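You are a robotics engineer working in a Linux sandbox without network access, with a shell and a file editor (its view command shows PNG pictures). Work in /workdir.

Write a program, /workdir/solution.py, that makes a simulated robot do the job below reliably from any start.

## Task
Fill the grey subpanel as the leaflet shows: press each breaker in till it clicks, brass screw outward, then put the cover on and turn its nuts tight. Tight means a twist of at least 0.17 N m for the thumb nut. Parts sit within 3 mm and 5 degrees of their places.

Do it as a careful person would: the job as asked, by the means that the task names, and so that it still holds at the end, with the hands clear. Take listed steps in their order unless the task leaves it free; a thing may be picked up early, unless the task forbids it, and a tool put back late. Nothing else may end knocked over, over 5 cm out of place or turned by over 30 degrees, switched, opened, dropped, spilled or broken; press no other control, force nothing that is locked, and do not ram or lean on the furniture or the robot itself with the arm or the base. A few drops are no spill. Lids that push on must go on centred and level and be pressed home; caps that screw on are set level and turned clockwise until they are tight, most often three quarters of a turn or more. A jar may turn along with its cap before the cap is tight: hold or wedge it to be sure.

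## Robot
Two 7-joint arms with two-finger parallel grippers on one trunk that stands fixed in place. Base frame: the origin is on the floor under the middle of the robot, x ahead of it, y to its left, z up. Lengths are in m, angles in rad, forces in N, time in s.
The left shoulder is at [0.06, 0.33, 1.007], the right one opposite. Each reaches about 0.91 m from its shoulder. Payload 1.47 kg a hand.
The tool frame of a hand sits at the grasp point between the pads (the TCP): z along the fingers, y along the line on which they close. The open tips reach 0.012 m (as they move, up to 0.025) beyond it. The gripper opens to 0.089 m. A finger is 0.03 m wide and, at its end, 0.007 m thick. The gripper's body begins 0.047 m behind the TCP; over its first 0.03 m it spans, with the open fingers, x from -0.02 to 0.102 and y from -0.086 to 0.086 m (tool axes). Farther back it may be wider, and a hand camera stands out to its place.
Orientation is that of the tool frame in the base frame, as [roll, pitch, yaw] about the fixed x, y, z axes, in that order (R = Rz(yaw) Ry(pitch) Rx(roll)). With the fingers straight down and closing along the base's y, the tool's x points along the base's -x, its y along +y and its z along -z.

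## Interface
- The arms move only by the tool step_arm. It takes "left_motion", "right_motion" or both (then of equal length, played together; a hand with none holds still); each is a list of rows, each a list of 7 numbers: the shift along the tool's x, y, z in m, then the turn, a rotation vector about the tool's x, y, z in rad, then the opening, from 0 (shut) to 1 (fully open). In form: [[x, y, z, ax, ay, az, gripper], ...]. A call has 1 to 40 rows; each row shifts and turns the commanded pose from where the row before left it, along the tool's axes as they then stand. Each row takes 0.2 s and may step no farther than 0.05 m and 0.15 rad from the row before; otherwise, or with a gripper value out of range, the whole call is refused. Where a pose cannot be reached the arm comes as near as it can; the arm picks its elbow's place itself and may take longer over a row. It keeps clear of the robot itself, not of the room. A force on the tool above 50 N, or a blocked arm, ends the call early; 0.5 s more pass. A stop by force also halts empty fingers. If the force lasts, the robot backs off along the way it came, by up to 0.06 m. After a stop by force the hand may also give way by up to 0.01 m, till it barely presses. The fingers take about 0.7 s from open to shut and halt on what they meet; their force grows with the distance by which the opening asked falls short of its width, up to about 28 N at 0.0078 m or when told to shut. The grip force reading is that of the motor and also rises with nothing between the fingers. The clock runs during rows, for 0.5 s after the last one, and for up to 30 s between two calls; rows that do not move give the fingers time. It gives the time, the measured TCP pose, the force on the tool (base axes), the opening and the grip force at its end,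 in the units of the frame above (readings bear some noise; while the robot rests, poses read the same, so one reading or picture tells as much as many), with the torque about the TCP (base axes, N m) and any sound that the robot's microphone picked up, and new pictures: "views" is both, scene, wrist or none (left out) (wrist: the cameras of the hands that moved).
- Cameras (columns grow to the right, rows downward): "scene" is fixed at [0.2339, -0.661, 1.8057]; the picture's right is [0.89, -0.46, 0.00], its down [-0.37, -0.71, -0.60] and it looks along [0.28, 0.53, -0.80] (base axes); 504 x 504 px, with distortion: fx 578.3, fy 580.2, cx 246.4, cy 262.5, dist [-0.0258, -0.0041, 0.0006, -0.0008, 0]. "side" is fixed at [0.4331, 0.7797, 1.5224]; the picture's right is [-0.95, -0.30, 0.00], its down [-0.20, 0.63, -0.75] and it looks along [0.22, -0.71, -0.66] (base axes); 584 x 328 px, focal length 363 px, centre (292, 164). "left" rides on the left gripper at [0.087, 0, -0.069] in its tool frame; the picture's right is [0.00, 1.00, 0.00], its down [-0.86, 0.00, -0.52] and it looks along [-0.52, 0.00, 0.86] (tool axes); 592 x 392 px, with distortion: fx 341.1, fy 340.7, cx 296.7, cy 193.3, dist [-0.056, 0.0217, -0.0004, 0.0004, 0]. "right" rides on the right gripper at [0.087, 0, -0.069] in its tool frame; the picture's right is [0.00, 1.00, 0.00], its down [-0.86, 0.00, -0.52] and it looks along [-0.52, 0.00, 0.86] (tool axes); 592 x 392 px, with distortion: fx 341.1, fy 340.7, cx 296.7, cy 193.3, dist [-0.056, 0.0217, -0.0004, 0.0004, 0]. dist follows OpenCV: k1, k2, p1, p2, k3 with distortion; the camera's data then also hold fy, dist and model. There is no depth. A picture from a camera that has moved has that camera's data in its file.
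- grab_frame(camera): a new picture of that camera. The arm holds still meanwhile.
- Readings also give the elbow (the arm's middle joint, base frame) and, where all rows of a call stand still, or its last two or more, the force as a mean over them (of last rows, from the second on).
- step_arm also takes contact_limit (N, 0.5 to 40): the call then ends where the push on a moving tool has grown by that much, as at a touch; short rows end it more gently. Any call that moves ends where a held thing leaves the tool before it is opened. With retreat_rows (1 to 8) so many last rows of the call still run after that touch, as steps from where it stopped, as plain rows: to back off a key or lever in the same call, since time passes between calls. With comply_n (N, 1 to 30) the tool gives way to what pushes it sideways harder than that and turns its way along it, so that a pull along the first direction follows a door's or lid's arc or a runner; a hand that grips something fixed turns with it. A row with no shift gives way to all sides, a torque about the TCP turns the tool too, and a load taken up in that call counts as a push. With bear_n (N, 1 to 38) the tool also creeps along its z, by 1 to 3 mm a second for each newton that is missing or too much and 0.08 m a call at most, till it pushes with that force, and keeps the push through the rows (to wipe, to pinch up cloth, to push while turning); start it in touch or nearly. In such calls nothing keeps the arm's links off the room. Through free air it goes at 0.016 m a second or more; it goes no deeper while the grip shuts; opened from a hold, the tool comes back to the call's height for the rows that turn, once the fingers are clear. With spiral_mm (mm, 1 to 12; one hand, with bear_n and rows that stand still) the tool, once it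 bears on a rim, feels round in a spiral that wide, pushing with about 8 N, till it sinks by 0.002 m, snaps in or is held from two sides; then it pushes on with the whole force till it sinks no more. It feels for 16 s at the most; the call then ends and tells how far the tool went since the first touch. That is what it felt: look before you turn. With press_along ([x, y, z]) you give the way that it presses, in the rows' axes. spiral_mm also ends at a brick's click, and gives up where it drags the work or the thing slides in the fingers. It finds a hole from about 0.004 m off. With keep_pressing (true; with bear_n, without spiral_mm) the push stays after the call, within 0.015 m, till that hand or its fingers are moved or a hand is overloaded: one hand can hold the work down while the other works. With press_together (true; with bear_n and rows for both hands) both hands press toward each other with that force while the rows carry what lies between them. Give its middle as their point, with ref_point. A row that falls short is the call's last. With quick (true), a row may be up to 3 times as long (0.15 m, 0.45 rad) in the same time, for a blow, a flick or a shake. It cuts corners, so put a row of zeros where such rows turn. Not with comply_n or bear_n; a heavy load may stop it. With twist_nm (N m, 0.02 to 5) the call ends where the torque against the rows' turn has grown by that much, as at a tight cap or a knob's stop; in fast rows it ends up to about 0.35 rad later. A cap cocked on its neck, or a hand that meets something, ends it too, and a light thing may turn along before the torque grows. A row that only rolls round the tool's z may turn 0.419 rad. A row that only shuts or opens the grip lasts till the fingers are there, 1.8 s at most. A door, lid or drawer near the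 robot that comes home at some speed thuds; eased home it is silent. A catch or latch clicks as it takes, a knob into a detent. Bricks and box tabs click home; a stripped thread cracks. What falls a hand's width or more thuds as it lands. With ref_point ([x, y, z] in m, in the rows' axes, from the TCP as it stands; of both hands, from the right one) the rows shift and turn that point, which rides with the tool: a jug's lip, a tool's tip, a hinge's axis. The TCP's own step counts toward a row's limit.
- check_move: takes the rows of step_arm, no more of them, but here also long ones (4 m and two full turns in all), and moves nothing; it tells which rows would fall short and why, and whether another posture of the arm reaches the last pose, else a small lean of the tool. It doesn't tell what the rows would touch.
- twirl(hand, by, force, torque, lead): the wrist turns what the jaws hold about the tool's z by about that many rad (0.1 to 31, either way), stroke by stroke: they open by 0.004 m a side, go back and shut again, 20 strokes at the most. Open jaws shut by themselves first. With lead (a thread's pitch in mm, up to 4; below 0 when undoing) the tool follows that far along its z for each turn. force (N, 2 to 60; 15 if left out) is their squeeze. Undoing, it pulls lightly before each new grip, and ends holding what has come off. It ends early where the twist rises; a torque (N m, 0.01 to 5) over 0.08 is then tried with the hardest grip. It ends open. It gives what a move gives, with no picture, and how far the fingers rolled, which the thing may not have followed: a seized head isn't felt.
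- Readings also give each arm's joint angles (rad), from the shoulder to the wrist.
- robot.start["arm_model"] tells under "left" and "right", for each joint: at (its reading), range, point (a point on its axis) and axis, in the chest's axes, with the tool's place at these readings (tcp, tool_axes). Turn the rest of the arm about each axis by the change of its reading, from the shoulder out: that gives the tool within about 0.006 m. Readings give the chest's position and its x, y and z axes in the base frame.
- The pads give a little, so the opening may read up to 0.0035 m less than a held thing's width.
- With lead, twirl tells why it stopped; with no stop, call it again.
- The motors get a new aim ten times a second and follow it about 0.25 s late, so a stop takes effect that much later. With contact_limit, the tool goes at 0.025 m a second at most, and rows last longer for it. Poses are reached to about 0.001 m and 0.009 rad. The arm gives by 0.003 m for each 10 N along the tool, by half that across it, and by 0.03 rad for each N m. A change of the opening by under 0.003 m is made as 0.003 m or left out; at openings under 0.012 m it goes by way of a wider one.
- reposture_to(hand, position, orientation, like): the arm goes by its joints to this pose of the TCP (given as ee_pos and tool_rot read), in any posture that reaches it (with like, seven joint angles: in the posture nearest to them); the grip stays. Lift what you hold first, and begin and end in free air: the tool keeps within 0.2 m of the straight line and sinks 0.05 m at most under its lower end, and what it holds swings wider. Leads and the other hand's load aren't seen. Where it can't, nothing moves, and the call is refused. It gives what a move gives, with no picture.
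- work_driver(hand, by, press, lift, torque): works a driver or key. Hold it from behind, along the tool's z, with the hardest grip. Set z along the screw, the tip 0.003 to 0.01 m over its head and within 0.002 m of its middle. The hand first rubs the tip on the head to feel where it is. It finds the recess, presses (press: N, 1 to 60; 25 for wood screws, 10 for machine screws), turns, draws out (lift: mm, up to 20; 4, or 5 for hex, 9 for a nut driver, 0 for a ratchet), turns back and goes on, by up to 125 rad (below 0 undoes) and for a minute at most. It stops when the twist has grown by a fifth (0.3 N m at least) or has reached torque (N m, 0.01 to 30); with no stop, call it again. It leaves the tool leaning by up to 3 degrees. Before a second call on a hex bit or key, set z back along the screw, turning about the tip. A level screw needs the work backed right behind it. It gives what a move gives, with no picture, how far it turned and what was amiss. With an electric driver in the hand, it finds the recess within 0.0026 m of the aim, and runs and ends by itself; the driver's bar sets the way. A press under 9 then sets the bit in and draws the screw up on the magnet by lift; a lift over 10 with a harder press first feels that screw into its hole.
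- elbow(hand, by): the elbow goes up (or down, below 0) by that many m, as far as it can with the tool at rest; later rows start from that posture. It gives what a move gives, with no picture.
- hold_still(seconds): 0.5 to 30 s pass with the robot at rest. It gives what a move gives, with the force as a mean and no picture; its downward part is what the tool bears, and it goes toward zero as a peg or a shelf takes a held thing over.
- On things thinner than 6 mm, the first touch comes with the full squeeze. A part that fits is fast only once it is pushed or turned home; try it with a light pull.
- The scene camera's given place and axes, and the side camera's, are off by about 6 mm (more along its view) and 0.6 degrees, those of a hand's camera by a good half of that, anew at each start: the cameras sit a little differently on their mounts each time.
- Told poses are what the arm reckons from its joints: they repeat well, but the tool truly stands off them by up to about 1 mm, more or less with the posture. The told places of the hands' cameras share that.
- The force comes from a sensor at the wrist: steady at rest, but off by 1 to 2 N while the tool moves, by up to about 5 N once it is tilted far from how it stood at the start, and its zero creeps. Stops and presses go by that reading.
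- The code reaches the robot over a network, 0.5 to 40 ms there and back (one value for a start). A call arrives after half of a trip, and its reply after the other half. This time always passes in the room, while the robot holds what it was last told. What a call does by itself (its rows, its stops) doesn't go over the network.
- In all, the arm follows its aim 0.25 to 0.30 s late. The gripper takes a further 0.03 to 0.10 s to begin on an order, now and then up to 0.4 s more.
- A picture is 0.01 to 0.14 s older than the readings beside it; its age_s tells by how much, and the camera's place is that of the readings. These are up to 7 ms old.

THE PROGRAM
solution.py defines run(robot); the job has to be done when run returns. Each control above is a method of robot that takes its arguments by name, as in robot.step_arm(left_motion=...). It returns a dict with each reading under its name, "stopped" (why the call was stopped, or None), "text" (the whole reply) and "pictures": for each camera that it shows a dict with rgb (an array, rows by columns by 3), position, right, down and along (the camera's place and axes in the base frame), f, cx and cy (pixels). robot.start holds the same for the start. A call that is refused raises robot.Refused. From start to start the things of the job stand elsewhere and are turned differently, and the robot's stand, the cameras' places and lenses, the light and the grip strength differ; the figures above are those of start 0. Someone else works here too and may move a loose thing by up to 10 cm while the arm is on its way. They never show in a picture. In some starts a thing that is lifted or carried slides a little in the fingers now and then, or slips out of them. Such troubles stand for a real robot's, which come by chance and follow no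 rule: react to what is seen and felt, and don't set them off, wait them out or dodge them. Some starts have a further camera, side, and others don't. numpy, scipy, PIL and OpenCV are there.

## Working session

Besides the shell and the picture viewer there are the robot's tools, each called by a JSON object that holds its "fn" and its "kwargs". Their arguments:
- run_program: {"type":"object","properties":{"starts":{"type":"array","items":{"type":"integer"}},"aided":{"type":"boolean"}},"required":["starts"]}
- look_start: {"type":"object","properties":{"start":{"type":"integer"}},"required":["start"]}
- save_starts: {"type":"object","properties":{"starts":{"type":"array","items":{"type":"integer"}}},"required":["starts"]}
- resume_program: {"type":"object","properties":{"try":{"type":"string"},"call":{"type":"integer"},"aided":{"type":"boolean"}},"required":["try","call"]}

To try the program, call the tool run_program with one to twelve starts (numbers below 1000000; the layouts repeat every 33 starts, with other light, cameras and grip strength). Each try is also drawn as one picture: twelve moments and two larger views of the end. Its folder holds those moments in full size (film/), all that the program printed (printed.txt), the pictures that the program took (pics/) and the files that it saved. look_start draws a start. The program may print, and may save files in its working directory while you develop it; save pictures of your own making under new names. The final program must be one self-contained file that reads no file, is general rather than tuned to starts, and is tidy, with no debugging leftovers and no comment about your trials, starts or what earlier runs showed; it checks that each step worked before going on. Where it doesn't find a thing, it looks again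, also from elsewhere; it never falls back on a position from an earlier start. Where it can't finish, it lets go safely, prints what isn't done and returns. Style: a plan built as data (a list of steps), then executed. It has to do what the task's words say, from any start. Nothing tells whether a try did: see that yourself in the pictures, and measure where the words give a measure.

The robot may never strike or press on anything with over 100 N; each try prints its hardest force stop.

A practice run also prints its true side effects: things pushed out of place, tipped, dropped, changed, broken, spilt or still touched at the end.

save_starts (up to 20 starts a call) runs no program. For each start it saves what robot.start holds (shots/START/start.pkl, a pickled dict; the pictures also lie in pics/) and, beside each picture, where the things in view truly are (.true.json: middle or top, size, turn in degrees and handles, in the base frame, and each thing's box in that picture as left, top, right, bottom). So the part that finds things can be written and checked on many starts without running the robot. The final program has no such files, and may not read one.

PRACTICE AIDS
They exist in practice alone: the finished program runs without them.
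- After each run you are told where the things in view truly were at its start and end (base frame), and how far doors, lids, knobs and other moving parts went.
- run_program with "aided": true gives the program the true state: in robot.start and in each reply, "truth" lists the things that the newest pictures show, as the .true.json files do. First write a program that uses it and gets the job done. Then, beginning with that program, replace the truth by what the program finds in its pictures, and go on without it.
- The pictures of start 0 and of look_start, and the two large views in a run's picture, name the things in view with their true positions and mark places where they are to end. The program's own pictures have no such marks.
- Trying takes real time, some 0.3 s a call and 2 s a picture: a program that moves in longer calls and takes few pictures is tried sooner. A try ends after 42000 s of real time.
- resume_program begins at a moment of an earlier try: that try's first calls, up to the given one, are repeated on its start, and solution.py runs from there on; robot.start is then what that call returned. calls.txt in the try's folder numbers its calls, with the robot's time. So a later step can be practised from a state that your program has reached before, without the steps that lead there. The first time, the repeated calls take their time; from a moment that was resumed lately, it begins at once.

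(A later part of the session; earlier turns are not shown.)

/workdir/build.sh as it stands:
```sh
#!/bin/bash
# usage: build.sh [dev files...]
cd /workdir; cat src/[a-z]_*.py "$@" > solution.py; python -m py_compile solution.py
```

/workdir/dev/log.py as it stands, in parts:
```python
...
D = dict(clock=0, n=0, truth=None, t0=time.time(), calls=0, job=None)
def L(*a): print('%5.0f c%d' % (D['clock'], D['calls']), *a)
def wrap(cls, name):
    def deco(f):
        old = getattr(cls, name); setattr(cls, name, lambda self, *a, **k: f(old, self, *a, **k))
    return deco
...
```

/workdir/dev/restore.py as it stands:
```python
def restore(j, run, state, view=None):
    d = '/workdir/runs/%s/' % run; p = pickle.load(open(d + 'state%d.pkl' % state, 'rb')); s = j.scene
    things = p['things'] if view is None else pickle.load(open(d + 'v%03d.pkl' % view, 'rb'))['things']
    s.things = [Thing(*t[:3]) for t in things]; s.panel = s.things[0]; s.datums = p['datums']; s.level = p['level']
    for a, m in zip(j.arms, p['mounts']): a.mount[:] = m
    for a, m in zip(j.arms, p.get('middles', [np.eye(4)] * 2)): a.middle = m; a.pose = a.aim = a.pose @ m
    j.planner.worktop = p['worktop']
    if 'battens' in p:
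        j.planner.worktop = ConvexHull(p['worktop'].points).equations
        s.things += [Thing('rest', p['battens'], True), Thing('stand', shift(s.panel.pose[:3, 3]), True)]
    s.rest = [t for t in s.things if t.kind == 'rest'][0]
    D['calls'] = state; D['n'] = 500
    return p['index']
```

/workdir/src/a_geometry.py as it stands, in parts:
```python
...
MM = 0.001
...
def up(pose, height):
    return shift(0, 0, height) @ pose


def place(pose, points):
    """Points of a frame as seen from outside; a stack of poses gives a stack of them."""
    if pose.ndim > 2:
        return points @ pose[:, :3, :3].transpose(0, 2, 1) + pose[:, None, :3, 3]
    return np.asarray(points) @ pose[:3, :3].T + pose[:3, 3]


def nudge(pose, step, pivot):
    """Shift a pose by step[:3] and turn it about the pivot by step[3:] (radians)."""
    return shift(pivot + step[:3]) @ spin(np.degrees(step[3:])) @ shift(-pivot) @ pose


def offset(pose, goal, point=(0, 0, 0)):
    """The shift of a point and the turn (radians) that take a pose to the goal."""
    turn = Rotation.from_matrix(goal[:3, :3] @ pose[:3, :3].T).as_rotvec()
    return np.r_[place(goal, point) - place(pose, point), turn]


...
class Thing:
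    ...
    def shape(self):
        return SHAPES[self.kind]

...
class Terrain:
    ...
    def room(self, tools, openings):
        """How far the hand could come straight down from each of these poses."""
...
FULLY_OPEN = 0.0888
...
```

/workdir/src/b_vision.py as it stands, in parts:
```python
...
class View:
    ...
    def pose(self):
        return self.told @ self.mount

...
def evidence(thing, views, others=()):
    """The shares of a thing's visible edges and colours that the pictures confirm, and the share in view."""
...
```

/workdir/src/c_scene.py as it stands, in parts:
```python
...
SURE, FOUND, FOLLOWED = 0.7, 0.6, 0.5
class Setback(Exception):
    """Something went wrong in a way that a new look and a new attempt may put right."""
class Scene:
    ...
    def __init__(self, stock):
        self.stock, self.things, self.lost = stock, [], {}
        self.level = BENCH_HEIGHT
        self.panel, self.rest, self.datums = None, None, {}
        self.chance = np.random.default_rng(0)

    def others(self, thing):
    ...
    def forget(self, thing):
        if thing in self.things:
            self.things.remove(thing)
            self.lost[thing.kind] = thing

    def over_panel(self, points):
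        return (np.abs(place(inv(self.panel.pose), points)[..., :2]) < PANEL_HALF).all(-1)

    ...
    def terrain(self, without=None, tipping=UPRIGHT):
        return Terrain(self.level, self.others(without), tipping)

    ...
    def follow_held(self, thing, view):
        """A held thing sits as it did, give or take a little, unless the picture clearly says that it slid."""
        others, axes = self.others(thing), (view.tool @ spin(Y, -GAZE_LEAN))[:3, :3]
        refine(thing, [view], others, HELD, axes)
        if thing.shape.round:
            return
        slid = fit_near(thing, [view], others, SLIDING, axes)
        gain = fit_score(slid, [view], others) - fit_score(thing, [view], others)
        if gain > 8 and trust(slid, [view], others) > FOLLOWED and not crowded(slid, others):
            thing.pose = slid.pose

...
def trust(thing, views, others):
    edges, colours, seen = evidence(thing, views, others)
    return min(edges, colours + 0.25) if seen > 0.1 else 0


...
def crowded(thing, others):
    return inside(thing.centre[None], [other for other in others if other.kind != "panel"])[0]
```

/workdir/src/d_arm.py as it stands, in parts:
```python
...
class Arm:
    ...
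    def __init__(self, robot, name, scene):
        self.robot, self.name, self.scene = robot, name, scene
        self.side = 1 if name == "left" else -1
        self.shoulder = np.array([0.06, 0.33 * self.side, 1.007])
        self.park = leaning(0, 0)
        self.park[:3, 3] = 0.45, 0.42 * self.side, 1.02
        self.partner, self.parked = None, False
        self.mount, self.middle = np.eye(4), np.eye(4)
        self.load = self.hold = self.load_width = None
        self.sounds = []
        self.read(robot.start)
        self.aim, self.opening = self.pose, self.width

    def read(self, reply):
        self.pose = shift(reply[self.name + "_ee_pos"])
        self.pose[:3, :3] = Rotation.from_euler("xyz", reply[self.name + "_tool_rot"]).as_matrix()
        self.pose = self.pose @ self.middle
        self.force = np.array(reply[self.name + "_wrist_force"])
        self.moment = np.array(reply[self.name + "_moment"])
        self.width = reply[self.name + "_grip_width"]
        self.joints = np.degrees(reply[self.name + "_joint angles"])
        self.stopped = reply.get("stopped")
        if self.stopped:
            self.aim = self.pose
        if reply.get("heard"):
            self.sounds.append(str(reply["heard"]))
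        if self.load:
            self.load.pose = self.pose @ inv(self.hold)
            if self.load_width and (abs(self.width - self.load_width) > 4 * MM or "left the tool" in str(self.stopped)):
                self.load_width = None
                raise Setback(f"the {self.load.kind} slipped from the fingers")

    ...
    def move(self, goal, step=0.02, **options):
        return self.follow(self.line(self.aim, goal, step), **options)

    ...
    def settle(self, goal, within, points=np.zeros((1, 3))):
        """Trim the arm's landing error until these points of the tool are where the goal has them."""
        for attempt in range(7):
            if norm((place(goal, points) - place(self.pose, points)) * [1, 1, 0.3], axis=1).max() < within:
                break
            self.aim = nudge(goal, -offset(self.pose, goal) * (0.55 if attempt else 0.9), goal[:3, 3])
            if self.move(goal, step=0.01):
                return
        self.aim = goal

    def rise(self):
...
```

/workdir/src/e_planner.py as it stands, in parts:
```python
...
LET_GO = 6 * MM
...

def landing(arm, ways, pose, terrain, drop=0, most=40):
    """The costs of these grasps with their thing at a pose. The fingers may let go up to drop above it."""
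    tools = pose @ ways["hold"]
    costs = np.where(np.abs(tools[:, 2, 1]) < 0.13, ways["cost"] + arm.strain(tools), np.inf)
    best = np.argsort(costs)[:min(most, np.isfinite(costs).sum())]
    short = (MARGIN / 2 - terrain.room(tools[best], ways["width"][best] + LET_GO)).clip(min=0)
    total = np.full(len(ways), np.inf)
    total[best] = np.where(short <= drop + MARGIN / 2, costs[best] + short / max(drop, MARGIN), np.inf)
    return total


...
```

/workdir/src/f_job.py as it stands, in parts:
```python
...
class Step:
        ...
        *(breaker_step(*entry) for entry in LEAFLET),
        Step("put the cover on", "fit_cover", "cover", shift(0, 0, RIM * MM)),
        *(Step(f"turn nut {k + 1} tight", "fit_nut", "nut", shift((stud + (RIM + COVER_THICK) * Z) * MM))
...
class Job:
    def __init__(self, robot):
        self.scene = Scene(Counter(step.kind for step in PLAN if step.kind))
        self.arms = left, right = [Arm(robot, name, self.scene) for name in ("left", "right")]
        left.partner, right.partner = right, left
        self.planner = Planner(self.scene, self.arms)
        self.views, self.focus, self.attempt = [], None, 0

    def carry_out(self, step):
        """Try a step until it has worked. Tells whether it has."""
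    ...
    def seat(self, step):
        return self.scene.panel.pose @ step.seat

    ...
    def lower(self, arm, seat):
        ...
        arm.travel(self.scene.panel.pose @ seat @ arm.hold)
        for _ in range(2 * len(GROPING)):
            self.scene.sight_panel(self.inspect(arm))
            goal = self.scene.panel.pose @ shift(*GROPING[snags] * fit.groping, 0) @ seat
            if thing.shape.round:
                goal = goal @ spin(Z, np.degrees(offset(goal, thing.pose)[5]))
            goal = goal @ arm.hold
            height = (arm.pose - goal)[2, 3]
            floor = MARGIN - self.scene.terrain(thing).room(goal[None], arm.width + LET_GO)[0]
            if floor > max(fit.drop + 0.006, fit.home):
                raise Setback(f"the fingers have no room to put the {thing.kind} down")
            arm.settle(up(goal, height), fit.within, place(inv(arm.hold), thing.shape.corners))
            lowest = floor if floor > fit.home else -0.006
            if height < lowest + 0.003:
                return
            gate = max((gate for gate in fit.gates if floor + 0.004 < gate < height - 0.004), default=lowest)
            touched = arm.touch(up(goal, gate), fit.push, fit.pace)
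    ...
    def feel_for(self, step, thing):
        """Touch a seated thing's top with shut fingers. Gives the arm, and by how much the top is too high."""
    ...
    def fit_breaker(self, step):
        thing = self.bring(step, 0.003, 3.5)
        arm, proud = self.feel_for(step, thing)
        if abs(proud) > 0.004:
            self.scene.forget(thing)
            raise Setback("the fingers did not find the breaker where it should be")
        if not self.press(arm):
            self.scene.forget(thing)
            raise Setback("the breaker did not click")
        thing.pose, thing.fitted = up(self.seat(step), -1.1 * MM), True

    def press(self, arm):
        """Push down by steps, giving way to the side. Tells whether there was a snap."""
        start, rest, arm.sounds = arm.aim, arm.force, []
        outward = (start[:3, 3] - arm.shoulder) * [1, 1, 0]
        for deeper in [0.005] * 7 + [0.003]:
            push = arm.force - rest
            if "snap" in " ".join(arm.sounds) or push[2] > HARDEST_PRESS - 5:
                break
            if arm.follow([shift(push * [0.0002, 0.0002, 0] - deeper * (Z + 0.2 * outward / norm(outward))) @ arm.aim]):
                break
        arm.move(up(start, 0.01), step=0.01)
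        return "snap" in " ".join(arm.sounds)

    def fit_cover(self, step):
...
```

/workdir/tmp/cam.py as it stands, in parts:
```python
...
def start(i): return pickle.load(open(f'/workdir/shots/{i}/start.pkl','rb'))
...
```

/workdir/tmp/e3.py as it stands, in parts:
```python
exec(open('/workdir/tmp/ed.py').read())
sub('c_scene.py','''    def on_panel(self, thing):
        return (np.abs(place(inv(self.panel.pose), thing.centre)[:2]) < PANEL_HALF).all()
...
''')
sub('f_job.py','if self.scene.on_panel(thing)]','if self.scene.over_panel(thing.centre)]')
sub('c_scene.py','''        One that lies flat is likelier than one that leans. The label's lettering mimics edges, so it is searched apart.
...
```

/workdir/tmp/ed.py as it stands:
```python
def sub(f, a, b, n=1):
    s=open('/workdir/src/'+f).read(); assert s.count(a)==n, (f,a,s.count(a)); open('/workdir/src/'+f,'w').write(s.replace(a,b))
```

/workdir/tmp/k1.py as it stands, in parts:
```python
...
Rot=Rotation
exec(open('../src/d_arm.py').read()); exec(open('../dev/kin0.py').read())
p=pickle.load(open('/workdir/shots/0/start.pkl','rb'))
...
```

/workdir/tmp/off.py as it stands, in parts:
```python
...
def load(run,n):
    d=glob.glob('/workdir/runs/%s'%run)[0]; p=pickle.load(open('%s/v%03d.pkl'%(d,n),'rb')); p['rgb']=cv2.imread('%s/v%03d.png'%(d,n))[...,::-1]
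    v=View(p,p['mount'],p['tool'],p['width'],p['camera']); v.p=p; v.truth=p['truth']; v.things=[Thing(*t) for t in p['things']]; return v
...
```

```bash
cd /workdir && cat src/b_vision*
```

```text
# ---------------------------------------------------------------- vision

BINS = 8
NOWHERE = np.zeros((0, 3, 3)), np.zeros((0, 3))

# How far a pose may be expected to shift (m) and turn (rad) in a fit, axis by axis.
FLAT = np.array([0.01, 0.01, 0.0006, 0.002, 0.002, 0.2])
LEVEL = np.array([0.01, 0.01, 0.01, 0.002, 0.002, 0.2])
FREE = np.array([0.01, 0.01, 0.01, 0.2, 0.2, 0.2])
FIXED = np.array([0.001, 0.001, 0.0005, 0.002, 0.002, 0.004])
HELD = np.array([0.002, 0.0005, 0.0003, 0.006, 0.008, 0.004])
SLIDING = np.array([0.01, 0.0006, 0.01, 0.008, 0.2, 0.004])
SIDEWAYS = np.array([0.002, 0.005, 0.002, 0.0001, 0.0001, 0.0001])


class View:
    """An undistorted picture of a hand camera. The mount, shared by its pictures, corrects the told pose."""

    def __init__(self, picture, mount, tool, width, camera=None):
        self.mount, self.tool, self.width, self.camera = mount, tool, width, camera
        self.told = shift(picture["position"])
        axes = np.array([picture[name] for name in ("right", "down", "along")]).T
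        self.told[:3, :3] = Rotation.from_matrix(axes).as_matrix()
        self.focal = np.array([picture["f"], picture.get("fy", picture["f"])])
        self.middle = np.array([picture["cx"], picture["cy"]])
        lens = np.array([[self.focal[0], 0, self.middle[0]], [0, self.focal[1], self.middle[1]], [0, 0, 1]])
        rgb = np.asarray(picture["rgb"], np.float32)
        self.size = np.array(rgb.shape[1::-1])
        maps = cv2.initUndistortRectifyMap(lens, np.array(picture.get("dist", np.zeros(5)), float), None, lens,
                                           tuple(self.size), cv2.CV_32FC1)
        rgb = cv2.remap(rgb, *maps, cv2.INTER_CUBIC, borderMode=cv2.BORDER_REPLICATE)
        self.rgb = cv2.GaussianBlur(rgb.clip(0, 255), (0, 0), 0.6)

    @property
    def pose(self):
        return self.told @ self.mount

    @property
    def eye(self):
        return self.pose[:3, 3]

    def project(self, points):
        local = place(inv(self.pose), points)
        return local[..., :2] / local[..., 2:].clip(min=0.01) * self.focal + self.middle

    def pixels(self, uv):
        u, v = np.moveaxis((uv + 0.5).clip(0, self.size - 1).astype(int), -1, 0)
        return v, u

    @cached_property
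    def fingers(self):
        mask = np.zeros(self.rgb.shape[:2], np.uint8)
        for ranges in finger_boxes(self.width):
            cv2.fillConvexPoly(mask, cv2.convexHull(self.project(place(self.tool, grid(*ranges))).astype(np.int32)), 1)
        return mask

    @cached_property
    def clear(self):
        """The pixels that show neither the fingers nor the picture's border."""
        return cv2.dilate(np.pad(self.fingers[1:-1, 1:-1], 1, constant_values=1), np.ones((7, 7))) == 0

    @cached_property
    def colours(self):
        """Each pixel's colour as in TINTS. The black fingers show the camera's colour cast, which is taken out."""
        red, green, blue = np.moveaxis(np.log(self.rgb + 8), -1, 0)
        hue = np.dstack([red - green, blue - green])
        cast = np.median(hue[cv2.erode(self.fingers, np.ones((15, 15))) > 0], axis=0)
        return np.dstack([hue - cast, np.log(self.rgb.mean(-1) + 8)])

    @cached_property
    def tints(self):
        """For each tint, how well each pixel agrees with it (0 to 1); polished brass may also glare."""
        colour = self.colours
        agree = {name: np.exp(-(((colour - np.float32(mean)) / np.float32(spread)) ** 2).sum(-1) ** 2 / 8)
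                 for name, (mean, spread) in TINTS.items()}
        agree["brass"] = np.maximum(agree["brass"], 0.8 * (self.rgb[..., :2].min(-1) > 235))
        return np.array(list(agree.values()), np.float16)

    @cached_property
    def gaps(self):
        """For each direction, how many pixels away the nearest edge of that direction is."""
        level = cv2.GaussianBlur(100 * np.log(self.rgb + 30), (0, 0), 0.8)
        dx, dy = (cv2.Sobel(level, cv2.CV_32F, *order) for order in ((1, 0), (0, 1)))
        edges = cv2.Canny(dx.astype(np.int16), dy.astype(np.int16), 12, 24, L2gradient=True) > 0
        along = np.arctan2(2 * (dx * dy).sum(-1), (dx ** 2 - dy ** 2).sum(-1)) / 2 + np.pi / 2
        apart = (along * BINS / np.pi - np.arange(BINS)[:, None, None] + BINS / 2) % BINS - BINS / 2
        return np.array([cv2.distanceTransform(np.uint8(~edges | (np.abs(a) > 0.8)), cv2.DIST_L2, 3).clip(max=99)
                         for a in apart], np.float16)

    def sees(self, points, others=()):
        seen = self.clear[self.pixels(self.project(points))]
        rays = points - self.eye
        for other in others:
            middle = other.centre - self.eye
            along = (rays @ middle / (rays ** 2).sum(1)).clip(0, 1)
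            near = seen & (norm(rays * along[:, None] - middle, axis=1) < other.shape.radius)
            if near.any():
                back = inv(other.pose)
                seen[near] = ~other.shape.hides(place(back, points[near]), place(back, self.eye))
        return seen

    def match(self, thing, others, reach):
        """Look across each visible edge sample of a thing for the picture's edge.

        Gives the samples (in the thing's frame), their normals in the picture, the found edges' places
        along those normals, and a weight that is zero where nothing was found.
        """
        shape = thing.shape
        which = np.flatnonzero(shape.shows(place(inv(thing.pose), self.eye)))
        which = which[self.sees(place(thing.pose, shape.points[which]), [o for o in others if o is not thing])]
        points = shape.points[which]
        if not len(which):
            return points, np.zeros((0, 2)), np.zeros(0), np.zeros(0)
        uv = self.project(place(thing.pose, points))
        along = self.project(place(thing.pose, points + 1e-4 * shape.tangents[which])) - uv
        along /= norm(along, axis=1, keepdims=True) + 1e-12
        normal = along[:, ::-1] * [1, -1]
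        steps = np.arange(-reach - 1, reach + 1.01, 0.5)
        profile = 0
        for aside in (-1.5, 0, 1.5):
            at = np.float32((uv + aside * along)[:, None] + normal[:, None] * steps[:, None])
            profile += cv2.remap(self.rgb, at[..., 0], at[..., 1], cv2.INTER_CUBIC, borderMode=cv2.BORDER_REPLICATE)
        slope = norm(profile[:, 2:] - profile[:, :-2], axis=2) / 3
        before, here, after, steps = slope[:, :-2], slope[:, 1:-1], slope[:, 2:], steps[2:-2]
        contrast = here / (profile[:, 2:-2].mean(2) / 3 + 60) * ((here >= after) & (here > before))
        best = np.arange(len(uv)), (np.sqrt(contrast) * np.exp(-(steps / reach) ** 2)).argmax(1)
        bend = np.minimum(before[best] - 2 * here[best] + after[best], -1e-6)
        found = steps[best[1]] + (0.25 * (before[best] - after[best]) / bend).clip(-0.25, 0.25)
        weight = np.where(contrast[best] > 0.025, (contrast[best] / 0.12).clip(max=1), 0)
        return points, normal, (normal * uv).sum(1) + found, weight

    def misfit(self, pose, match):
        """The matched points, their misses in pixels, and how those grow as the points shift."""
        points, normal, found, _ = match
        points = place(pose, points)
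        local = place(inv(self.pose), points)
        across = normal * self.focal / local[:, 2:]
        slope = np.c_[across, -(across * local[:, :2]).sum(1) / local[:, 2]] @ self.pose[:3, :3].T
        return points, (self.project(points) * normal).sum(1) - found, slope


def refine(thing, views, others=(), give=FLAT, axes=np.eye(3), reaches=(5, 3, 2, 1.5), riders=(), mounts=()):
    """Fit a thing's pose to the pictures' edges, along with what rides on it and the given camera mounts."""
    stiffness = np.diag(np.r_[give, np.tile([0.005] * 3 + [0.006] * 3, len(mounts))] ** -2.0)
    frame = np.kron(np.eye(2), axes)
    stiffness[:6, :6] = frame @ stiffness[:6, :6] @ frame.T
    first, group = thing.pose, [thing, *riders]
    for reach in reaches:
        matches = [(part, view, view.match(part, others, reach)) for part in group for view in views]
        for _ in range(3):
            moved = [offset(first, thing.pose, thing.shape.centre)] + [offset(np.eye(4), m) for m in mounts]
            normal, pull, pivot = stiffness.copy(), stiffness @ np.concatenate(moved), thing.centre
            for part, view, match in matches:
                points, miss, slope = view.misfit(part.pose, match)
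                rows = np.c_[slope, np.cross(points - pivot, slope)]
                for mount in mounts:
                    own = np.c_[slope @ view.pose[:3, :3], np.cross(points - view.eye, slope) @ view.pose[:3, :3]]
                    rows = np.c_[rows, -own * (mount is view.mount)]
                weight = match[3] / (1 + (miss / max(0.4, reach / 3)) ** 2)
                normal += rows.T @ (weight[:, None] * rows)
                pull += rows.T @ (weight * miss)
            steps = -np.linalg.solve(normal, pull).reshape(-1, 6)
            for part in group:
                part.pose = nudge(part.pose, steps[0], pivot)
            for mount, step in zip(mounts, steps[1:]):
                mount[:] = mount @ nudge(np.eye(4), step, np.zeros(3))
    return thing


def off_centre(view):
    """How far to the side of the told TCP a picture shows the middle between the open pads."""
    whole = copy.copy(view)
    whole.clear = np.ones_like(view.clear)
    pads = refine(Thing("pads", view.tool), [whole], (), SIDEWAYS, view.tool[:3, :3], (8, 6, 4, 3, 2))
    return (inv(view.tool) @ pads.pose)[1, 3]


def evidence(thing, views, others=()):
    """The shares of a thing's visible edges and colours that the pictures confirm, and the share in view."""
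    edges, colours = [], []
    probes = place(thing.pose, thing.shape.probes)
    for view in views:
        match = view.match(thing, others, 2.5)
        edges.append((match[3] > 0) & (np.abs(view.misfit(thing.pose, match)[1]) < 1.2))
        seen = view.sees(probes, [thing, *others])
        colours.append(view.tints[(thing.shape.tints[seen], *view.pixels(view.project(probes[seen])))])
    edges, colours = np.concatenate(edges), np.concatenate(colours).astype(float)
    return edges.sum() / max(len(edges), 1), colours.sum() / max(len(colours), 1), len(edges) / len(thing.shape.points)


def fit_score(thing, views, others):
    """How much of the pictures a thing's pose explains; for choosing among poses of one thing."""
    total = 0
    probes = place(thing.pose, thing.shape.probes)
    for view in views:
        match = view.match(thing, others, 2.5)
        total += ((match[3] > 0) / (1 + view.misfit(thing.pose, match)[1] ** 2) - 0.45).sum()
        seen = view.sees(probes, [thing, *others])
        total += 4 * (view.tints[(thing.shape.tints[seen], *view.pixels(view.project(probes[seen])))] - 0.5).sum()
    return total


def rate(shape, turns, centres, views, slack):
    """Score many poses of a shape at once by the edges and colours that they would explain."""
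    if len(turns) > 2000:
        parts = np.array_split(np.arange(len(turns)), len(turns) // 2000 + 1)
        return np.concatenate([rate(shape, turns[k], centres[k], views, slack) for k in parts])
    points, tangents, shown = shape.sketch
    count = len(tangents)
    total = np.zeros(len(turns))
    for view in views:
        near = np.flatnonzero((np.abs(view.project(centres) - view.middle) < 0.6 * view.size).all(1))
        axes = np.float32(turns[near].transpose(0, 2, 1) @ view.pose[:3, :3])
        origin = np.float32(place(inv(view.pose), centres[near]))
        local = points @ axes + origin[:, None]
        depth = local[..., 2:].clip(min=0.02)
        ray = local[..., :2] / depth
        v, u = view.pixels(ray * np.float32(view.focal) + np.float32(view.middle))
        seen = shown[(np.einsum("hij,hj->hi", axes, -origin) @ GAZES.T).argmax(1)] & view.clear[v, u]
        along = tangents @ axes
        along = along[..., :2] - ray[:, :count] * along[..., 2:]
        bins = np.rint(np.arctan2(along[..., 1], along[..., 0]) * (BINS / np.pi)).astype(int) % BINS
        gap = view.gaps[bins, v[:, :count], u[:, :count]] * depth[:, :count, 0] / np.float32(view.focal[0] * slack)
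        total[near] += (seen[:, :count] * (1 / (1 + gap ** 2) - 0.45)).sum(1)
        total[near] += 2 * (seen[:, count:] * (view.tints[shape.tints, v[:, count:], u[:, count:]] - 0.5)).sum(1)
    return total


def search(kind, turns, centres, views, give=FLAT, axes=np.eye(3), keep=30):
    """The most promising poses of a kind near the given ones, best first."""
    shape, chance = SHAPES[kind], np.random.default_rng(0)
    scale = max(1, shape.radius / 0.1)
    order = np.argsort(-rate(shape, turns, centres, views, 4 * MM * scale))[:3000]
    chosen = []
    while len(order) and len(chosen) < keep:
        chosen.append(order[0])
        alike = np.einsum("hij,ij,j->h", turns[order], turns[order[0]], 3 * Z if shape.round else np.ones(3)) > 2.8
        order = order[~alike | (norm(centres[order] - centres[order[0]], axis=1) > 0.012 * scale)]
    if not chosen:
        return []
    turns, centres = turns[chosen], centres[chosen]
    for size in np.geomspace(4 * MM * scale, 0.7 * MM, 9):
        spread = np.repeat([size, size / shape.radius], 3) * (give >= 0.01)
        steps = chance.normal(size=(len(turns), 50, 6)) * spread * (np.arange(50) > 0)[:, None]
        steps = steps @ np.kron(np.eye(2), axes.T)
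        turned = Rotation.from_rotvec(steps[..., 3:].reshape(-1, 3)).as_matrix() @ turns.repeat(50, 0)
        shifted = (centres[:, None] + steps[..., :3]).reshape(-1, 3)
        scores = rate(shape, turned, shifted, views, size + 0.7 * MM).reshape(-1, 50)
        best = scores.argmax(1) + 50 * np.arange(len(turns))
        turns, centres, scores = turned[best], shifted[best], scores.max(1)
    found = []
    for k in np.argsort(-scores)[:(scores > 0).sum()]:
        pose = shift(centres[k])
        pose[:3, :3] = turns[k]
        found.append(Thing(kind, pose @ shift(-shape.centre)))
    return found


def best_of(guesses, views, others, give, axes=np.eye(3)):
    """Refine the guesses and give the best. Edges leave its tilt in doubt, so nearby tilts are tried too."""
    def choose(things):
        return max((refine(Thing(t.kind, t.pose), views, others, give, axes) for t in things),
                   key=lambda thing: fit_score(thing, views, others))

    best = choose(guesses)
    top = best.points[best.points[:, 2] > best.centre[2]].mean(0)
    steps = [np.r_[0, 0, 0, axes[:, k] * angle] for k in range(2) if give[3 + k] >= 0.01 for angle in both(0.055)]
    return choose([best, *(Thing(best.kind, nudge(best.pose, step, top)) for step in steps)]) if steps else best


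def fit_near(thing, views, others, give, axes=np.eye(3)):
    found = search(thing.kind, *around(thing, give, axes), views, give, axes, keep=6)
    return best_of([thing, *(guess for guess in found if not crowded(guess, others))], views, others, give, axes)


def colour_votes(kind, centres, views):
    """For each centre, by how much the pictures show the kind's main colour all round it."""
    shape, votes = SHAPES[kind], np.zeros(len(centres))
    tint = np.bincount(shape.tints).argmax()
    for view in views if len(centres) else ():
        at = view.pixels(view.project(centres))
        size = 1 + int(0.3 * shape.radius * view.focal[0] / np.median(norm(centres - view.eye, axis=1)))
        near = cv2.dilate(cv2.blur(np.float32(view.tints[tint]), (size, size)), np.ones((7, 7)))
        votes += view.clear[at] * (near[at] - 0.3)
    return votes


def lying(kind, attitudes, spots, views):
    """Turns and centres of a kind that rests on these points, in these attitudes and any heading."""
    shape, turns, centres = SHAPES[kind], [NOWHERE[0]], [NOWHERE[1]]
    for attitude in attitudes:
        there = spots - Z * place(attitude, shape.corners - shape.centre)[:, 2].min()
        there = there[colour_votes(kind, there, views) > 0] if shape.radius < 0.1 else there
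        step = 360 if shape.round and abs(attitude[2, 2]) > 0.9 else 15 if shape.radius < 0.1 else 10
        for angle in range(0, 360, step):
            turns.append(np.broadcast_to((spin(Z, angle) @ attitude)[:3, :3], (len(there), 3, 3)))
            centres.append(there)
    return np.concatenate(turns), np.concatenate(centres)


def around(thing, give, axes=np.eye(3), count=1500):
    """Turns and centres scattered about a thing's pose, beginning with that pose."""
    spread = give * (give >= 0.01) * np.linspace(0, 1, count)[:, None]
    steps = np.random.default_rng(0).normal(size=(count, 6)) * spread
    steps = steps @ np.kron(np.eye(2), axes.T)
    return Rotation.from_rotvec(steps[:, 3:]).as_matrix() @ thing.pose[:3, :3], thing.centre + steps[:, :3]
```

```bash
cd /workdir && ls runs | tail -15; grep -n "pop" runs/*/log.txt | cut -c1-200; n=$(grep -n "pop" runs/027_start21/log.txt | head -1 | cut -d: -f1); sed -n "$((n-75)),$((n+25))p" runs/027_start21/log.txt | cut -c1-175
```

```text
023_start204
023_start205
023_start206
024_start200
024_start206
024_start210
024_start211
024_start212
024_start213
027_start21
027_start213
027_start22
027_start31
027_start311
027_start335
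runs/027_start21/log.txt:143:  558 c342    ! pop 
  329 c167   v44 held double [-0.1  0.2  0.1  0.   0.1  0. ] e0.95 c0.89 s0.27 tilt 0.3 truth[-0.6 -0.9 -0.2] tilt 0
  329 c167   v44 panel [-0.2 -0.1  0.5  0.   0.2  0. ] e0.89
  332 c168   touch free [ 0.6 -0.9 -0. ] F [ 0.  -0.1 -2.1] seat[ 0.4 -0.7 54.   0.1  0.   0.4] q [ 64  59 -61  85  60  38 -10]
  333 c169   v45 held double [-0.1 -0.3 -0.2 -0.  -0.  -0. ] e0.96 c0.93 s0.27 tilt 0.2 truth[-0.9 -0.2  0.2] tilt 0
  333 c169   v45 panel [ 0.  -0.2  0.2  0.   0.1 -0. ] e0.84
  340 c175   touch free [ 0.5 -0.2 -0.5] F [-0.1 -0.1 -2.4] seat[ 0.5 -0.5 13.5 -0.3 -0.1 -0.1] q [ 63  63 -58  85  63  35 -10]
  341 c176   v46 held double [ 0.2  0.1  0.  -0.   0.1 -0.1] e0.92 c0.92 s0.27 tilt 0.4 truth[-0.3 -0.6 -0.2] tilt 0
  341 c176   v46 panel [ 0.2 -0.2  0.3 -0.   0.1 -0.1] e0.92
  345 c180   touch HIT [-0.3 -0.3  6.1] F [-0.1 -0.1 -0.5] seat[-0.1 -0.2  0.2  0.1 -0.1 -0.1] q [ 63  63 -57  86  64  33 -11]
  345 c180   let go seat [-0.1 -0.2  0.2  0.1 -0.1 -0.1] F [-0.1 -0.1 -0.5]
  350 c184   v47 panel [ 0.1 -0.   0.3  0.   0.1 -0. ] e0.87
  350 c184   v47 follow free double ok [-0.7  0.4  0.3  0.3  1.1 -0.2] e0.87 c0.91 s0.34 seat[-1.3  0.4  0.5  0.3  1.  -0.3] truth[ 0.  -0.2 -0.2] tilt 0
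  353 c186   v48 panel [-0.1 -0.1  0.3 -0.   0.1  0. ] e0.87
  356 c188   touch HIT [0.8 0.6 7.9] F [-0.4 -0.1  0.8]  q [ 60  57 -52  88  66  30 -28]
  356 c188   felt right -0.1
  359 c192    ! snap 
  359 c192   snap after F [-0.8  0.1 15.1] now [-1.4  0.7 18.7]
  360 c193 STEP press the red breaker into slot 2 of the far row real 825
  360 c195  HOP red [ 583.8 -240.5  775.5] tilt 0 right stage [612. 184.] tilt 0 c7.4 w25/34 lean 30>30 wind -26>51 slack 309>58
  370 c198   v49 follow flat red ok [ 0.2 -0.3 -0.4  0.   0.   0.2] e0.88 c0.84 s0.32  truth[-0.  -0.3 -0.1] tilt 0
  375 c200   touch free [-0.5 -0.3 -0.7] F [-0.1  0.   0. ]  q [ 79  38 -59 132  78  12 -32]
  383 c204   v50 held red [ 0.3  0.3  0.3  0.  -0.1 -0.2] e0.97 c0.97 s0.22 tilt 0.2 truth[-0.1 -0.2  0.5] tilt 1
  389 c206   touch HIT [-0.2  0.4  5.8] F [ 0.  -0.2  0.2] seat[-142.7  141.1  -11.7    0.5    0.1  -93.6] q [ 56  59 -31  68  65  53 -83]
  389 c206   let go seat [-142.7  141.1  -11.7    0.5    0.1  -93.6] F [ 0.  -0.2  0.2]
  393 c210   v51 follow flat red ok [0.3 0.5 0.2 0.  0.  0. ] e0.90 c0.88 s0.32  truth[-0.3 -0.5  0.5] tilt 0
  402 c212  HOP red [612.3 184.5 775.5] tilt 0 left final c1.7 w25/34 lean 25>25 wind -90>26 slack 164>67
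  406 c214   v52 follow flat red ok [ 0.2 -0.3 -0.4  0.  -0.  -0.1] e0.82 c0.82 s0.41  truth[-0.5 -0.2  0.9] tilt 0
  411 c216   touch free [ 0.5 -0.3 -0.4] F [ 0.  -0.6  0.1]  q [  39   38  -40  102   58   63 -123]
  419 c221   v53 held red [-0.2  0.   0.5 -0.2  0.  -0.2] e0.97 c0.81 s0.31 tilt 0.2 truth[-0.4 -0.5 -0.4] tilt 1
  419 c221   v53 panel [ 0.2 -0.1  0.2 -0.1 -0.  -0. ] e0.90
  427 c229   touch free [-0.6  0.8 -0.5] F [ 1.1  0.9 -1.3] seat[-0.6  0.7 53.5 -0.1 -0.  -0.1] q [ 59  63 -59  71  52  49   2]
  428 c230   v54 held red [ 0.   0.3  0.2 -0.  -0.   0. ] e0.93 c0.83 s0.31 tilt 0.1 truth[-0.2 -0.2 -0.7] tilt 0
  428 c230   v54 panel [ 0.3 -0.1  0.   0.1 -0.1 -0. ] e0.86
  434 c236   touch free [0.1 0.1 0. ] F [ 0.9  1.  -1.1] seat[-0.1 -0.2 25.6 -0.2  0.1 -0.1] q [ 59  65 -59  71  54  47   2]
  435 c237   v55 held red [-0.1 -0.1 -0.1  0.   0.   0. ] e0.92 c0.79 s0.31 tilt 0.2 truth[ 0.2 -0.  -0.5] tilt 0
  435 c237   v55 panel [ 0.2 -0.1  0.2 -0.  -0.   0. ] e0.88
  442 c244   let go seat [ 0.1  1.  25.6  0.   0.1 -0.1] F [ 0.8  0.5 -1.5]
  445 c248   v56 panel [ 0.1 -0.1  0.4 -0.   0.   0. ] e0.86
  445 c248   v56 follow free red ok [ 0.4 -0.1  0.3  0.3 -0.2 -0.2] e0.88 c0.78 s0.41 seat[ 0.5  0.1  0.   0.3 -0.2 -0.2] truth[-0.  -0.3 -0.1] tilt 0
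  448 c250   v57 panel [ 0.1 -0.2 -0.  -0.   0.   0. ] e0.92
  451 c252   touch HIT [0.1 1.  7.9] F [0.9 0.2 0.4]  q [ 63  65 -59  77  57  39  -1]
  451 c252   felt left -0.1
  454 c256    ! snap 
  454 c256   snap after F [-0.2  0.7 15. ] now [ 0.1  0.6 18.6]
  456 c257 STEP press the red breaker into slot 6 of the far row real 959
  462 c260  HOP red [ 750.3 -314.3  775.5] tilt 0 right final c6.6 w76/86 lean 30>30 wind -94>78 slack 36>14
  471 c262   touch free [-2.2 -1.5  1.9] F [-0.2 -0.1 -0.1]  q [ 40  69 -61  60  26  70  80]
  472 c263   v58 follow flat red ok [-0.1 -0.3  0.2  0.   0.   0.2] e0.90 c0.93 s0.45  truth[-0.2 -0.3 -0.6] tilt 0
  476 c265   touch free [ 0.1  0.  -0.2] F [-0.1 -0.2 -0.1]  q [ 39  75 -60  60  29  65  82]
  486 c269   v59 held red [ 0.4  1.  -0.  -0.2  0.1 -0. ] e0.91 c0.95 s0.40 tilt 0.5 truth[-0.5 -0.9  0.1] tilt 1
  486 c269   v59 panel [-0.   0.1  0.1  0.  -0.   0. ] e0.85
  495 c277   touch free [-0.1 -0.6 -0. ] F [-0.2  0.  -0.8] seat[-0.3 -0.4 54.   0.3  0.1  0.2] q [ 10  63   6  45  27  67 -87]
  495 c278   v60 held red [-0.3 -0.1  0.2 -0.1 -0.  -0. ] e0.92 c0.95 s0.40 tilt 0.2 truth[-0.2 -0.5 -0.3] tilt 1
  495 c278   v60 panel [-0.4  0.1  0.1  0.1  0.1  0. ] e0.82
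  502 c283   touch HIT [-0.5  1.5  2.7] F [ 0.6  2.4 -0.4] seat[-0.6  1.7 16.7  0.2  0.   0.4] q [ 10  66   6  46  27  64 -89]
  504 c285   v61 held red [0.4 0.  0.  0.2 0.1 0.1] e0.92 c0.94 s0.40 tilt 0.1 truth[-0.4 -0.7 -0.5] tilt 0
  504 c285   v61 panel [-0.1 -0.   0.2 -0.   0.   0. ] e0.83
  506 c286   touch HIT [-0.2  0.6  4.4] F [-0.2  0.2 -0.9] seat[-0.1  0.7 18.4  0.1 -0.1  0.1] q [ 10  65   6  47  27  63 -89]
  507 c288   v62 held red [-0.   0.2  0.   0.1 -0.1  0. ] e0.92 c0.94 s0.40 tilt 0.1 truth[ 0.4 -0.9 -0.4] tilt 0
  507 c288   v62 panel [-0.2  0.2  0.1 -0.  -0.  -0. ] e0.82
  515 c296   touch HIT [-0.4  1.5  3.8] F [-0.1  2.5 -1.2] seat[ 0.9  1.6 17.8  0.2 -0.   0. ] q [ 10  66   7  46  27  63 -88]
  516 c298   v63 held red [ 0.3 -0.   0.   0.   0.  -0. ] e0.92 c0.94 s0.40 tilt 0.1 truth[-0.  -0.8  0.1] tilt 0
  516 c298   v63 panel [ 0.   0.1 -0.1 -0.   0.   0. ] e0.83
  523 c304   touch HIT [-0.6  0.8  4. ] F [-0.6  1.8 -0.9] seat[-1.9  0.9 18.   0.2 -0.1  0.2] q [ 10  65   7  48  27  63 -89]
  524 c306   v64 held red [-0.2 -0.1 -0.2 -0.1 -0.   0. ] e0.91 c0.94 s0.40 tilt 0.1 truth[-0.2 -0.8 -0.8] tilt 0
  524 c306   v64 panel [ 0.   0.  -0.1 -0.  -0.   0. ] e0.82
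  532 c313   touch HIT [0.6 1.  2.5] F [1.2 1.1 0.8] seat[ 0.4  1.6 16.4 -0.1  0.2 -0.4] q [ 10  66   7  46  26  63 -88]
  533 c315   v65 held red [-0.   0.   0.3 -0.1 -0.1  0. ] e0.91 c0.94 s0.40 tilt 0.5 truth[-0.  -0.7 -0.4] tilt 1
  533 c315   v65 panel [ 0.   0.2  0.2 -0.1  0.   0. ] e0.85
  541 c323   touch HIT [-0.   0.9 22.7] F [ 1.4  1.3 -0.5] seat[ 0.3  0.2 16.7  0.1 -0.4 -0.4] q [ 10  65   7  48  26  62 -88]
  542 c325   v66 held red [ 0.1 -0.3 -0.1 -0.1  0.  -0.1] e0.93 c0.94 s0.40 tilt 0.3 truth[ 0.2 -0.1 -0.5] tilt 0
  542 c325   v66 panel [-0.  -0.1  0.1 -0.   0.   0. ] e0.82
  550 c333   touch HIT [-1.1 -0.1 22.6] F [-0.1  0.6 -0.3] seat[-0.2  0.5 16.6 -0.1  0.5  0.4] q [ 10  67   7  45  26  65 -88]
  552 c335   v67 held red [-0.   0.1  0.   0.  -0.  -0. ] e0.94 c0.94 s0.40 tilt 0.5 truth[-0.7 -0.7 -0.2] tilt 1
  552 c335   v67 panel [-0.1  0.1  0.  -0.  -0.   0. ] e0.84
  558 c342    ! pop 
  559 c343   touch HIT [-3.3 -2.6 30.4] F [-0.2  1.3 -0.5] seat[-4.4 -3.5 24.3 -0.2 -0.3 -1. ] q [ 10  62   7  53  26  61 -88]
  560 c345   v68 held red [0.1 0.1 0.1 0.1 0.  0.1] e0.90 c0.95 s0.40 tilt 0.5 truth[-0.8 -0.4 -0.4] tilt 0
  560 c345   v68 panel [ 0.1 -0.1  0.2  0.1  0.   0. ] e0.81
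  568 c353   touch HIT [-0.8  1.7  3.4] F [-0.8  1.8  1.2] seat[ 0.6  0.9 17.4 -0.  -0.1 -0.5] q [ 10  66   8  47  25  63 -88]
  570 c355   v69 held red [-0.2  0.   0.   0.1  0.1  0. ] e0.89 c0.94 s0.40 tilt 0.1 truth[-0.4 -0.3 -0.5] tilt 0
  570 c355   v69 panel [ 0.  0.  0. -0.  0. -0.] e0.83
  578 c363   touch HIT [0.  1.  2.9] F [ 0.5  1.9 -0.1] seat[-1.1  1.8 16.9  0.2 -0.3  0.1] q [ 10  65   8  49  25  62 -88]
  579 c365   v70 held red [0.1 0.  0.  0.1 0.1 0. ] e0.92 c0.94 s0.40 tilt 0.3 truth[-0.4 -0.4 -0.5] tilt 0
  579 c365   v70 panel [ 0.1 -0.1  0.1 -0.   0.  -0. ] e0.84
  581 c366   let go seat [ 2.4  0.  21.2 -0.2  0.   0.1] F [-0.3  0.1 -1.1]
  585 c370   v71 panel [-0.  -0.1  0.1 -0.  -0.   0. ] e0.88
  585 c370   v71 follow free red ok [ 0.2  0.2 -0.1  0.1 -0.   0.3] e0.94 c0.89 s0.45 seat[ 0.2  0.3 -0.2  0.1 -0.   0.3] truth[ 0.2 -1.2  0.5] tilt 0
  590 c372   v72 panel [-0.3 -0.1  0.5  0.   0.2 -0. ] e0.94
  593 c374   touch HIT [0.  0.1 7.6] F [0.  0.1 0.1]  q [ 50  51 -35  83  25  27  13]
  593 c374   felt right -0.4
  596 c378    ! snap 
  596 c378   snap after F [-1.6 -0.6 14.9] now [-2.8 -0.8 19.4]
  598 c379 STEP press the red breaker into slot 4 of the near row real 1176
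  598 c380  HOP red [ 836.3 -430.7  775.2] tilt 0 right final c0.7 w25/34 lean 25>25 wind -6>-33 slack 44>119
  604 c383   v73 follow flat red ok [ 0.  -0.   0.3  0.   0.  -0.1] e0.98 c0.84 s0.38  truth[-0.3 -0.2 -0.5] tilt 0
  608 c385   touch free [-1.   0.9  0.6] F [-0.2  0.1  0.1]  q [ 10  61 -28  65  32  36  -9]
  617 c391   v74 held red [ 0.2  0.4 -0.1  0.1  0.   0. ] e0.90 c0.81 s0.26 tilt 0.3 truth[-0.3 -0.4 -0.5] tilt 1
  617 c391   v74 panel [-0.   0.   0.2  0.   0.1  0.1] e0.93
  626 c399   touch free [ 0.  -0.6 -0.8] F [-0.2  0.  -1.1] seat[-0.1  0.9 53.2  0.2  0.2 -0.4] q [ 60  41 -36  92  16  33  23]
  626 c400   v75 held red [ 0.1 -0.2  0.1  0.   0.   0.1] e0.92 c0.81 s0.27 tilt 0.1 truth[-0.4 -0.1  0.4] tilt 0
```

```bash
cd /workdir && cat > tmp/e1.py <<'EOF'
exec(open('/workdir/tmp/ed.py').read())
# (a)
sub('e_planner.py', '''def landing(arm, ways, pose, terrain, drop=0, most=40):''', '''def room_to_let_go(terrain, tools, widths):
    return np.minimum(terrain.room(tools, widths), terrain.room(tools, widths + LET_GO))


def landing(arm, ways, pose, terrain, drop=0, most=40):''')
sub('e_planner.py', '''terrain.room(tools[best], ways["width"][best] + LET_GO)).clip(min=0)''', '''room_to_let_go(terrain, tools[best], ways["width"][best])).clip(min=0)''')
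sub('f_job.py', '''self.scene.terrain(thing).room(goal[None], arm.width + LET_GO)[0]''', '''room_to_let_go(self.scene.terrain(thing), goal[None], arm.width)[0]''')
# (b)
sub('d_arm.py', '''        """Trim the arm's landing error until these points of the tool are where the goal has them."""
        for attempt in range(7):
            if norm((place(goal, points) - place(self.pose, points)) * [1, 1, 0.3], axis=1).max() < within:
                break
            self.aim = nudge(goal, -offset(self.pose, goal) * (0.55 if attempt else 0.9), goal[:3, 3])
            if self.move(goal, step=0.01):
                return
        self.aim = goal
''', '''        """Trim the arm's landing error until these points of the tool are at the goal, unless something resists."""
        rest = self.force
        for attempt in range(7):
            if norm((place(goal, points) - place(self.pose, points)) * [1, 1, 0.3], axis=1).max() < within:
                break
            self.aim = before = nudge(goal, -offset(self.pose, goal) * (0.55 if attempt else 0.9), goal[:3, 3])
            if self.move(goal, step=0.01):
                return
            if norm(self.force - rest) > 4:
                self.move(before, step=0.01)
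                break
        self.aim = goal
''')
# (c)
sub('d_arm.py', '''        self.sounds = []
''', '')
sub('d_arm.py', '''        if reply.get("heard"):
            self.sounds.append(str(reply["heard"]))
''', '''        self.scene.hear(str(reply.get("heard")), self.pose[:3, 3])
''')
sub('c_scene.py', '''        self.panel, self.rest, self.datums = None, None, {}
''', '''        self.panel, self.rest, self.datums = None, None, {}
        self.latched, self.last_pop = 0, np.zeros(3)
''')
sub('c_scene.py', '''    def over_panel(self, points):''', '''    def hear(self, sound, hand):
        """A breaker snaps as its catch takes, and pops if it is pulled off again."""
        self.latched += sound.count("snap") - sound.count("pop")
        if "pop" in sound:
            self.last_pop = hand

    def over_panel(self, points):''')
# (d)
sub('c_scene.py', '''        if gain > 8 and trust(slid, [view], others) > FOLLOWED and not crowded(slid, others):
''', '''        sharper = evidence(slid, [view], others)[0] > evidence(thing, [view], others)[0] + 0.1
        if gain > 8 and sharper and trust(slid, [view], others) > FOLLOWED and not crowded(slid, others):
''')
sub('f_job.py', '''        if not self.press(arm):
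            self.scene.forget(thing)
            raise Setback("the breaker did not click")
        thing.pose, thing.fitted = up(self.seat(step), -1.1 * MM), True
''', '''        if not self.press(arm) and self.scene.latched <= len(self.breakers):
            self.scene.forget(thing)
            raise Setback("the breaker did not click")
        thing.pose, thing.fitted = up(self.seat(step), -1.1 * MM), True
        self.breakers[step] = thing

    def check_breakers(self, _):
        """If one has popped off its catch, press them anew, from where the hand then was, until it has clicked."""
        for step in sorted(self.breakers, key=lambda step: norm(self.seat(step)[:3, 3] - self.scene.last_pop)):
            if self.scene.latched >= len(self.breakers):
                return
            arm, proud = self.feel_for(step, self.breakers[step])
            if abs(proud) < 0.004:
                self.press(arm)
                continue
            self.scene.forget(self.breakers.pop(step))
            if not self.carry_out(step):
                raise Setback("a breaker has come out")
''')
sub('f_job.py', '''        start, rest, arm.sounds = arm.aim, arm.force, []
''', '''        start, rest, latched = arm.aim, arm.force, self.scene.latched
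''')
sub('f_job.py', '''            if "snap" in " ".join(arm.sounds) or push[2]''', '''            if self.scene.latched > latched or push[2]''')
sub('f_job.py', '''        return "snap" in " ".join(arm.sounds)
''', '''        return self.scene.latched > latched
''')
sub('f_job.py', '''        self.views, self.focus, self.attempt = [], None, 0
''', '''        self.views, self.breakers, self.focus, self.attempt = [], {}, None, 0
''')
sub('f_job.py', '''        Step("put the cover on",''', '''        Step("make sure that every breaker is latched", "check_breakers"),
        Step("put the cover on",''')
EOF
ls src; python tmp/e1.py && ./build.sh && grep -h "   ! " runs/*/log.txt | sed 's/^ *[0-9]* c[0-9]* *//' | cut -c1-60 | sort | uniq -c | sort -rn | head -30
```

```text
a_geometry.py
b_vision.py
c_scene.py
d_arm.py
e_planner.py
f_job.py
    238 ! snap 
      9 !  stopped in row 4 (left hand): the held thing left the too
      7 !  stopped in row 4 (right hand): the held thing left the to
      5 !  stopped in row 1 (right hand): the arm was blocked; the c
      2 ! thud stopped in row 8 (right hand): the held thing left th
      2 !  stopped in row 5 (right hand): the held thing left the to
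      2 !  stopped in row 1 (left hand): the arm was blocked; the co
      1 ! thud, thud, thud, thud 
      1 ! thud stopped in row 9 (right hand): the held thing left th
      1 ! thud stopped in row 9 (left hand): the held thing left the
      1 ! thud stopped in row 7 (right hand): the held thing left th
      1 ! thud 
      1 ! snap stopped in row 1 (right hand): the force on the tool 
      1 ! snap stopped in row 1 (right hand): the arm was blocked; t
      1 ! snap stopped in row 1 (left hand): the arm was blocked; th
      1 ! pop 
      1 !  stopped in row 8 (left hand): the held thing left the too
      1 !  stopped in row 6 (left hand): the held thing left the too
      1 !  stopped in row 5 (left hand): the held thing left the too
      1 !  stopped in row 40 (right hand): the arm was blocked; the 
      1 !  stopped in row 15 (right hand): the held thing left the t
      1 !  stopped in row 11 (left hand): the held thing left the to
      1 !  stopped in row 1 (right hand): the held thing left the to
```

```bash
cd /workdir && cat > dev/inject.py <<'EOF'
# ======== development only: let go of loads on purpose, to exercise the recoveries
INJ = dict(rng=None, done=Counter())
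WANT = dict(cover=2, nut=1)
@wrap(Arm, 'fly')
def _(old, a, goal):
    if INJ['rng'] is None: INJ['rng'] = np.random.default_rng(int(a.robot.start['left_ee_pos'][0] * 1e5 + abs(a.robot.start['right_ee_pos'][1]) * 1e4))
    step = D['step']
    if a.load and a.load_width and a.load.kind == step.kind and INJ['done'][step] < WANT.get(step.kind, 0) and a.scene.over_panel(place(goal @ inv(a.hold), a.load.shape.centre)):
        INJ['done'][step] += 1
        route = a.route(a.aim, goal); k = int(INJ['rng'].integers(min(len(route) - 1, 3), len(route)))
        poses = (route + [route[-1]] * 2)[:k + 2]
        rows = a.rows(poses)
        for r in rows[k:]: r[6] = min(1, (a.width + 0.012) / FULLY_OPEN)
        L(' INJECT', a.load.kind, 'row %d of %d' % (k, len(route)), place(route[k] @ inv(a.hold), a.load.shape.centre) * 1000)
        reply = a.robot.step_arm(**{a.name + '_motion': rows[:40]}); a.aim = poses[:40][-1]; a.parked = False
        a.read(reply)
    return old(a, goal)
EOF
sed -i 's/    D\[.calls.\] = state; D\[.n.\] = 500/&\n    s.latched = sum(t.fitted and t.kind in POLES for t in s.things); j.breakers = {st: min(s.things, key=lambda t: norm(t.pose[:3, 3] - j.seat(st)[:3, 3])) for st in PLAN[2:2 + s.latched]}/' dev/restore.py
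./build.sh dev/log.py dev/inject.py
```

```text
(no output)
```

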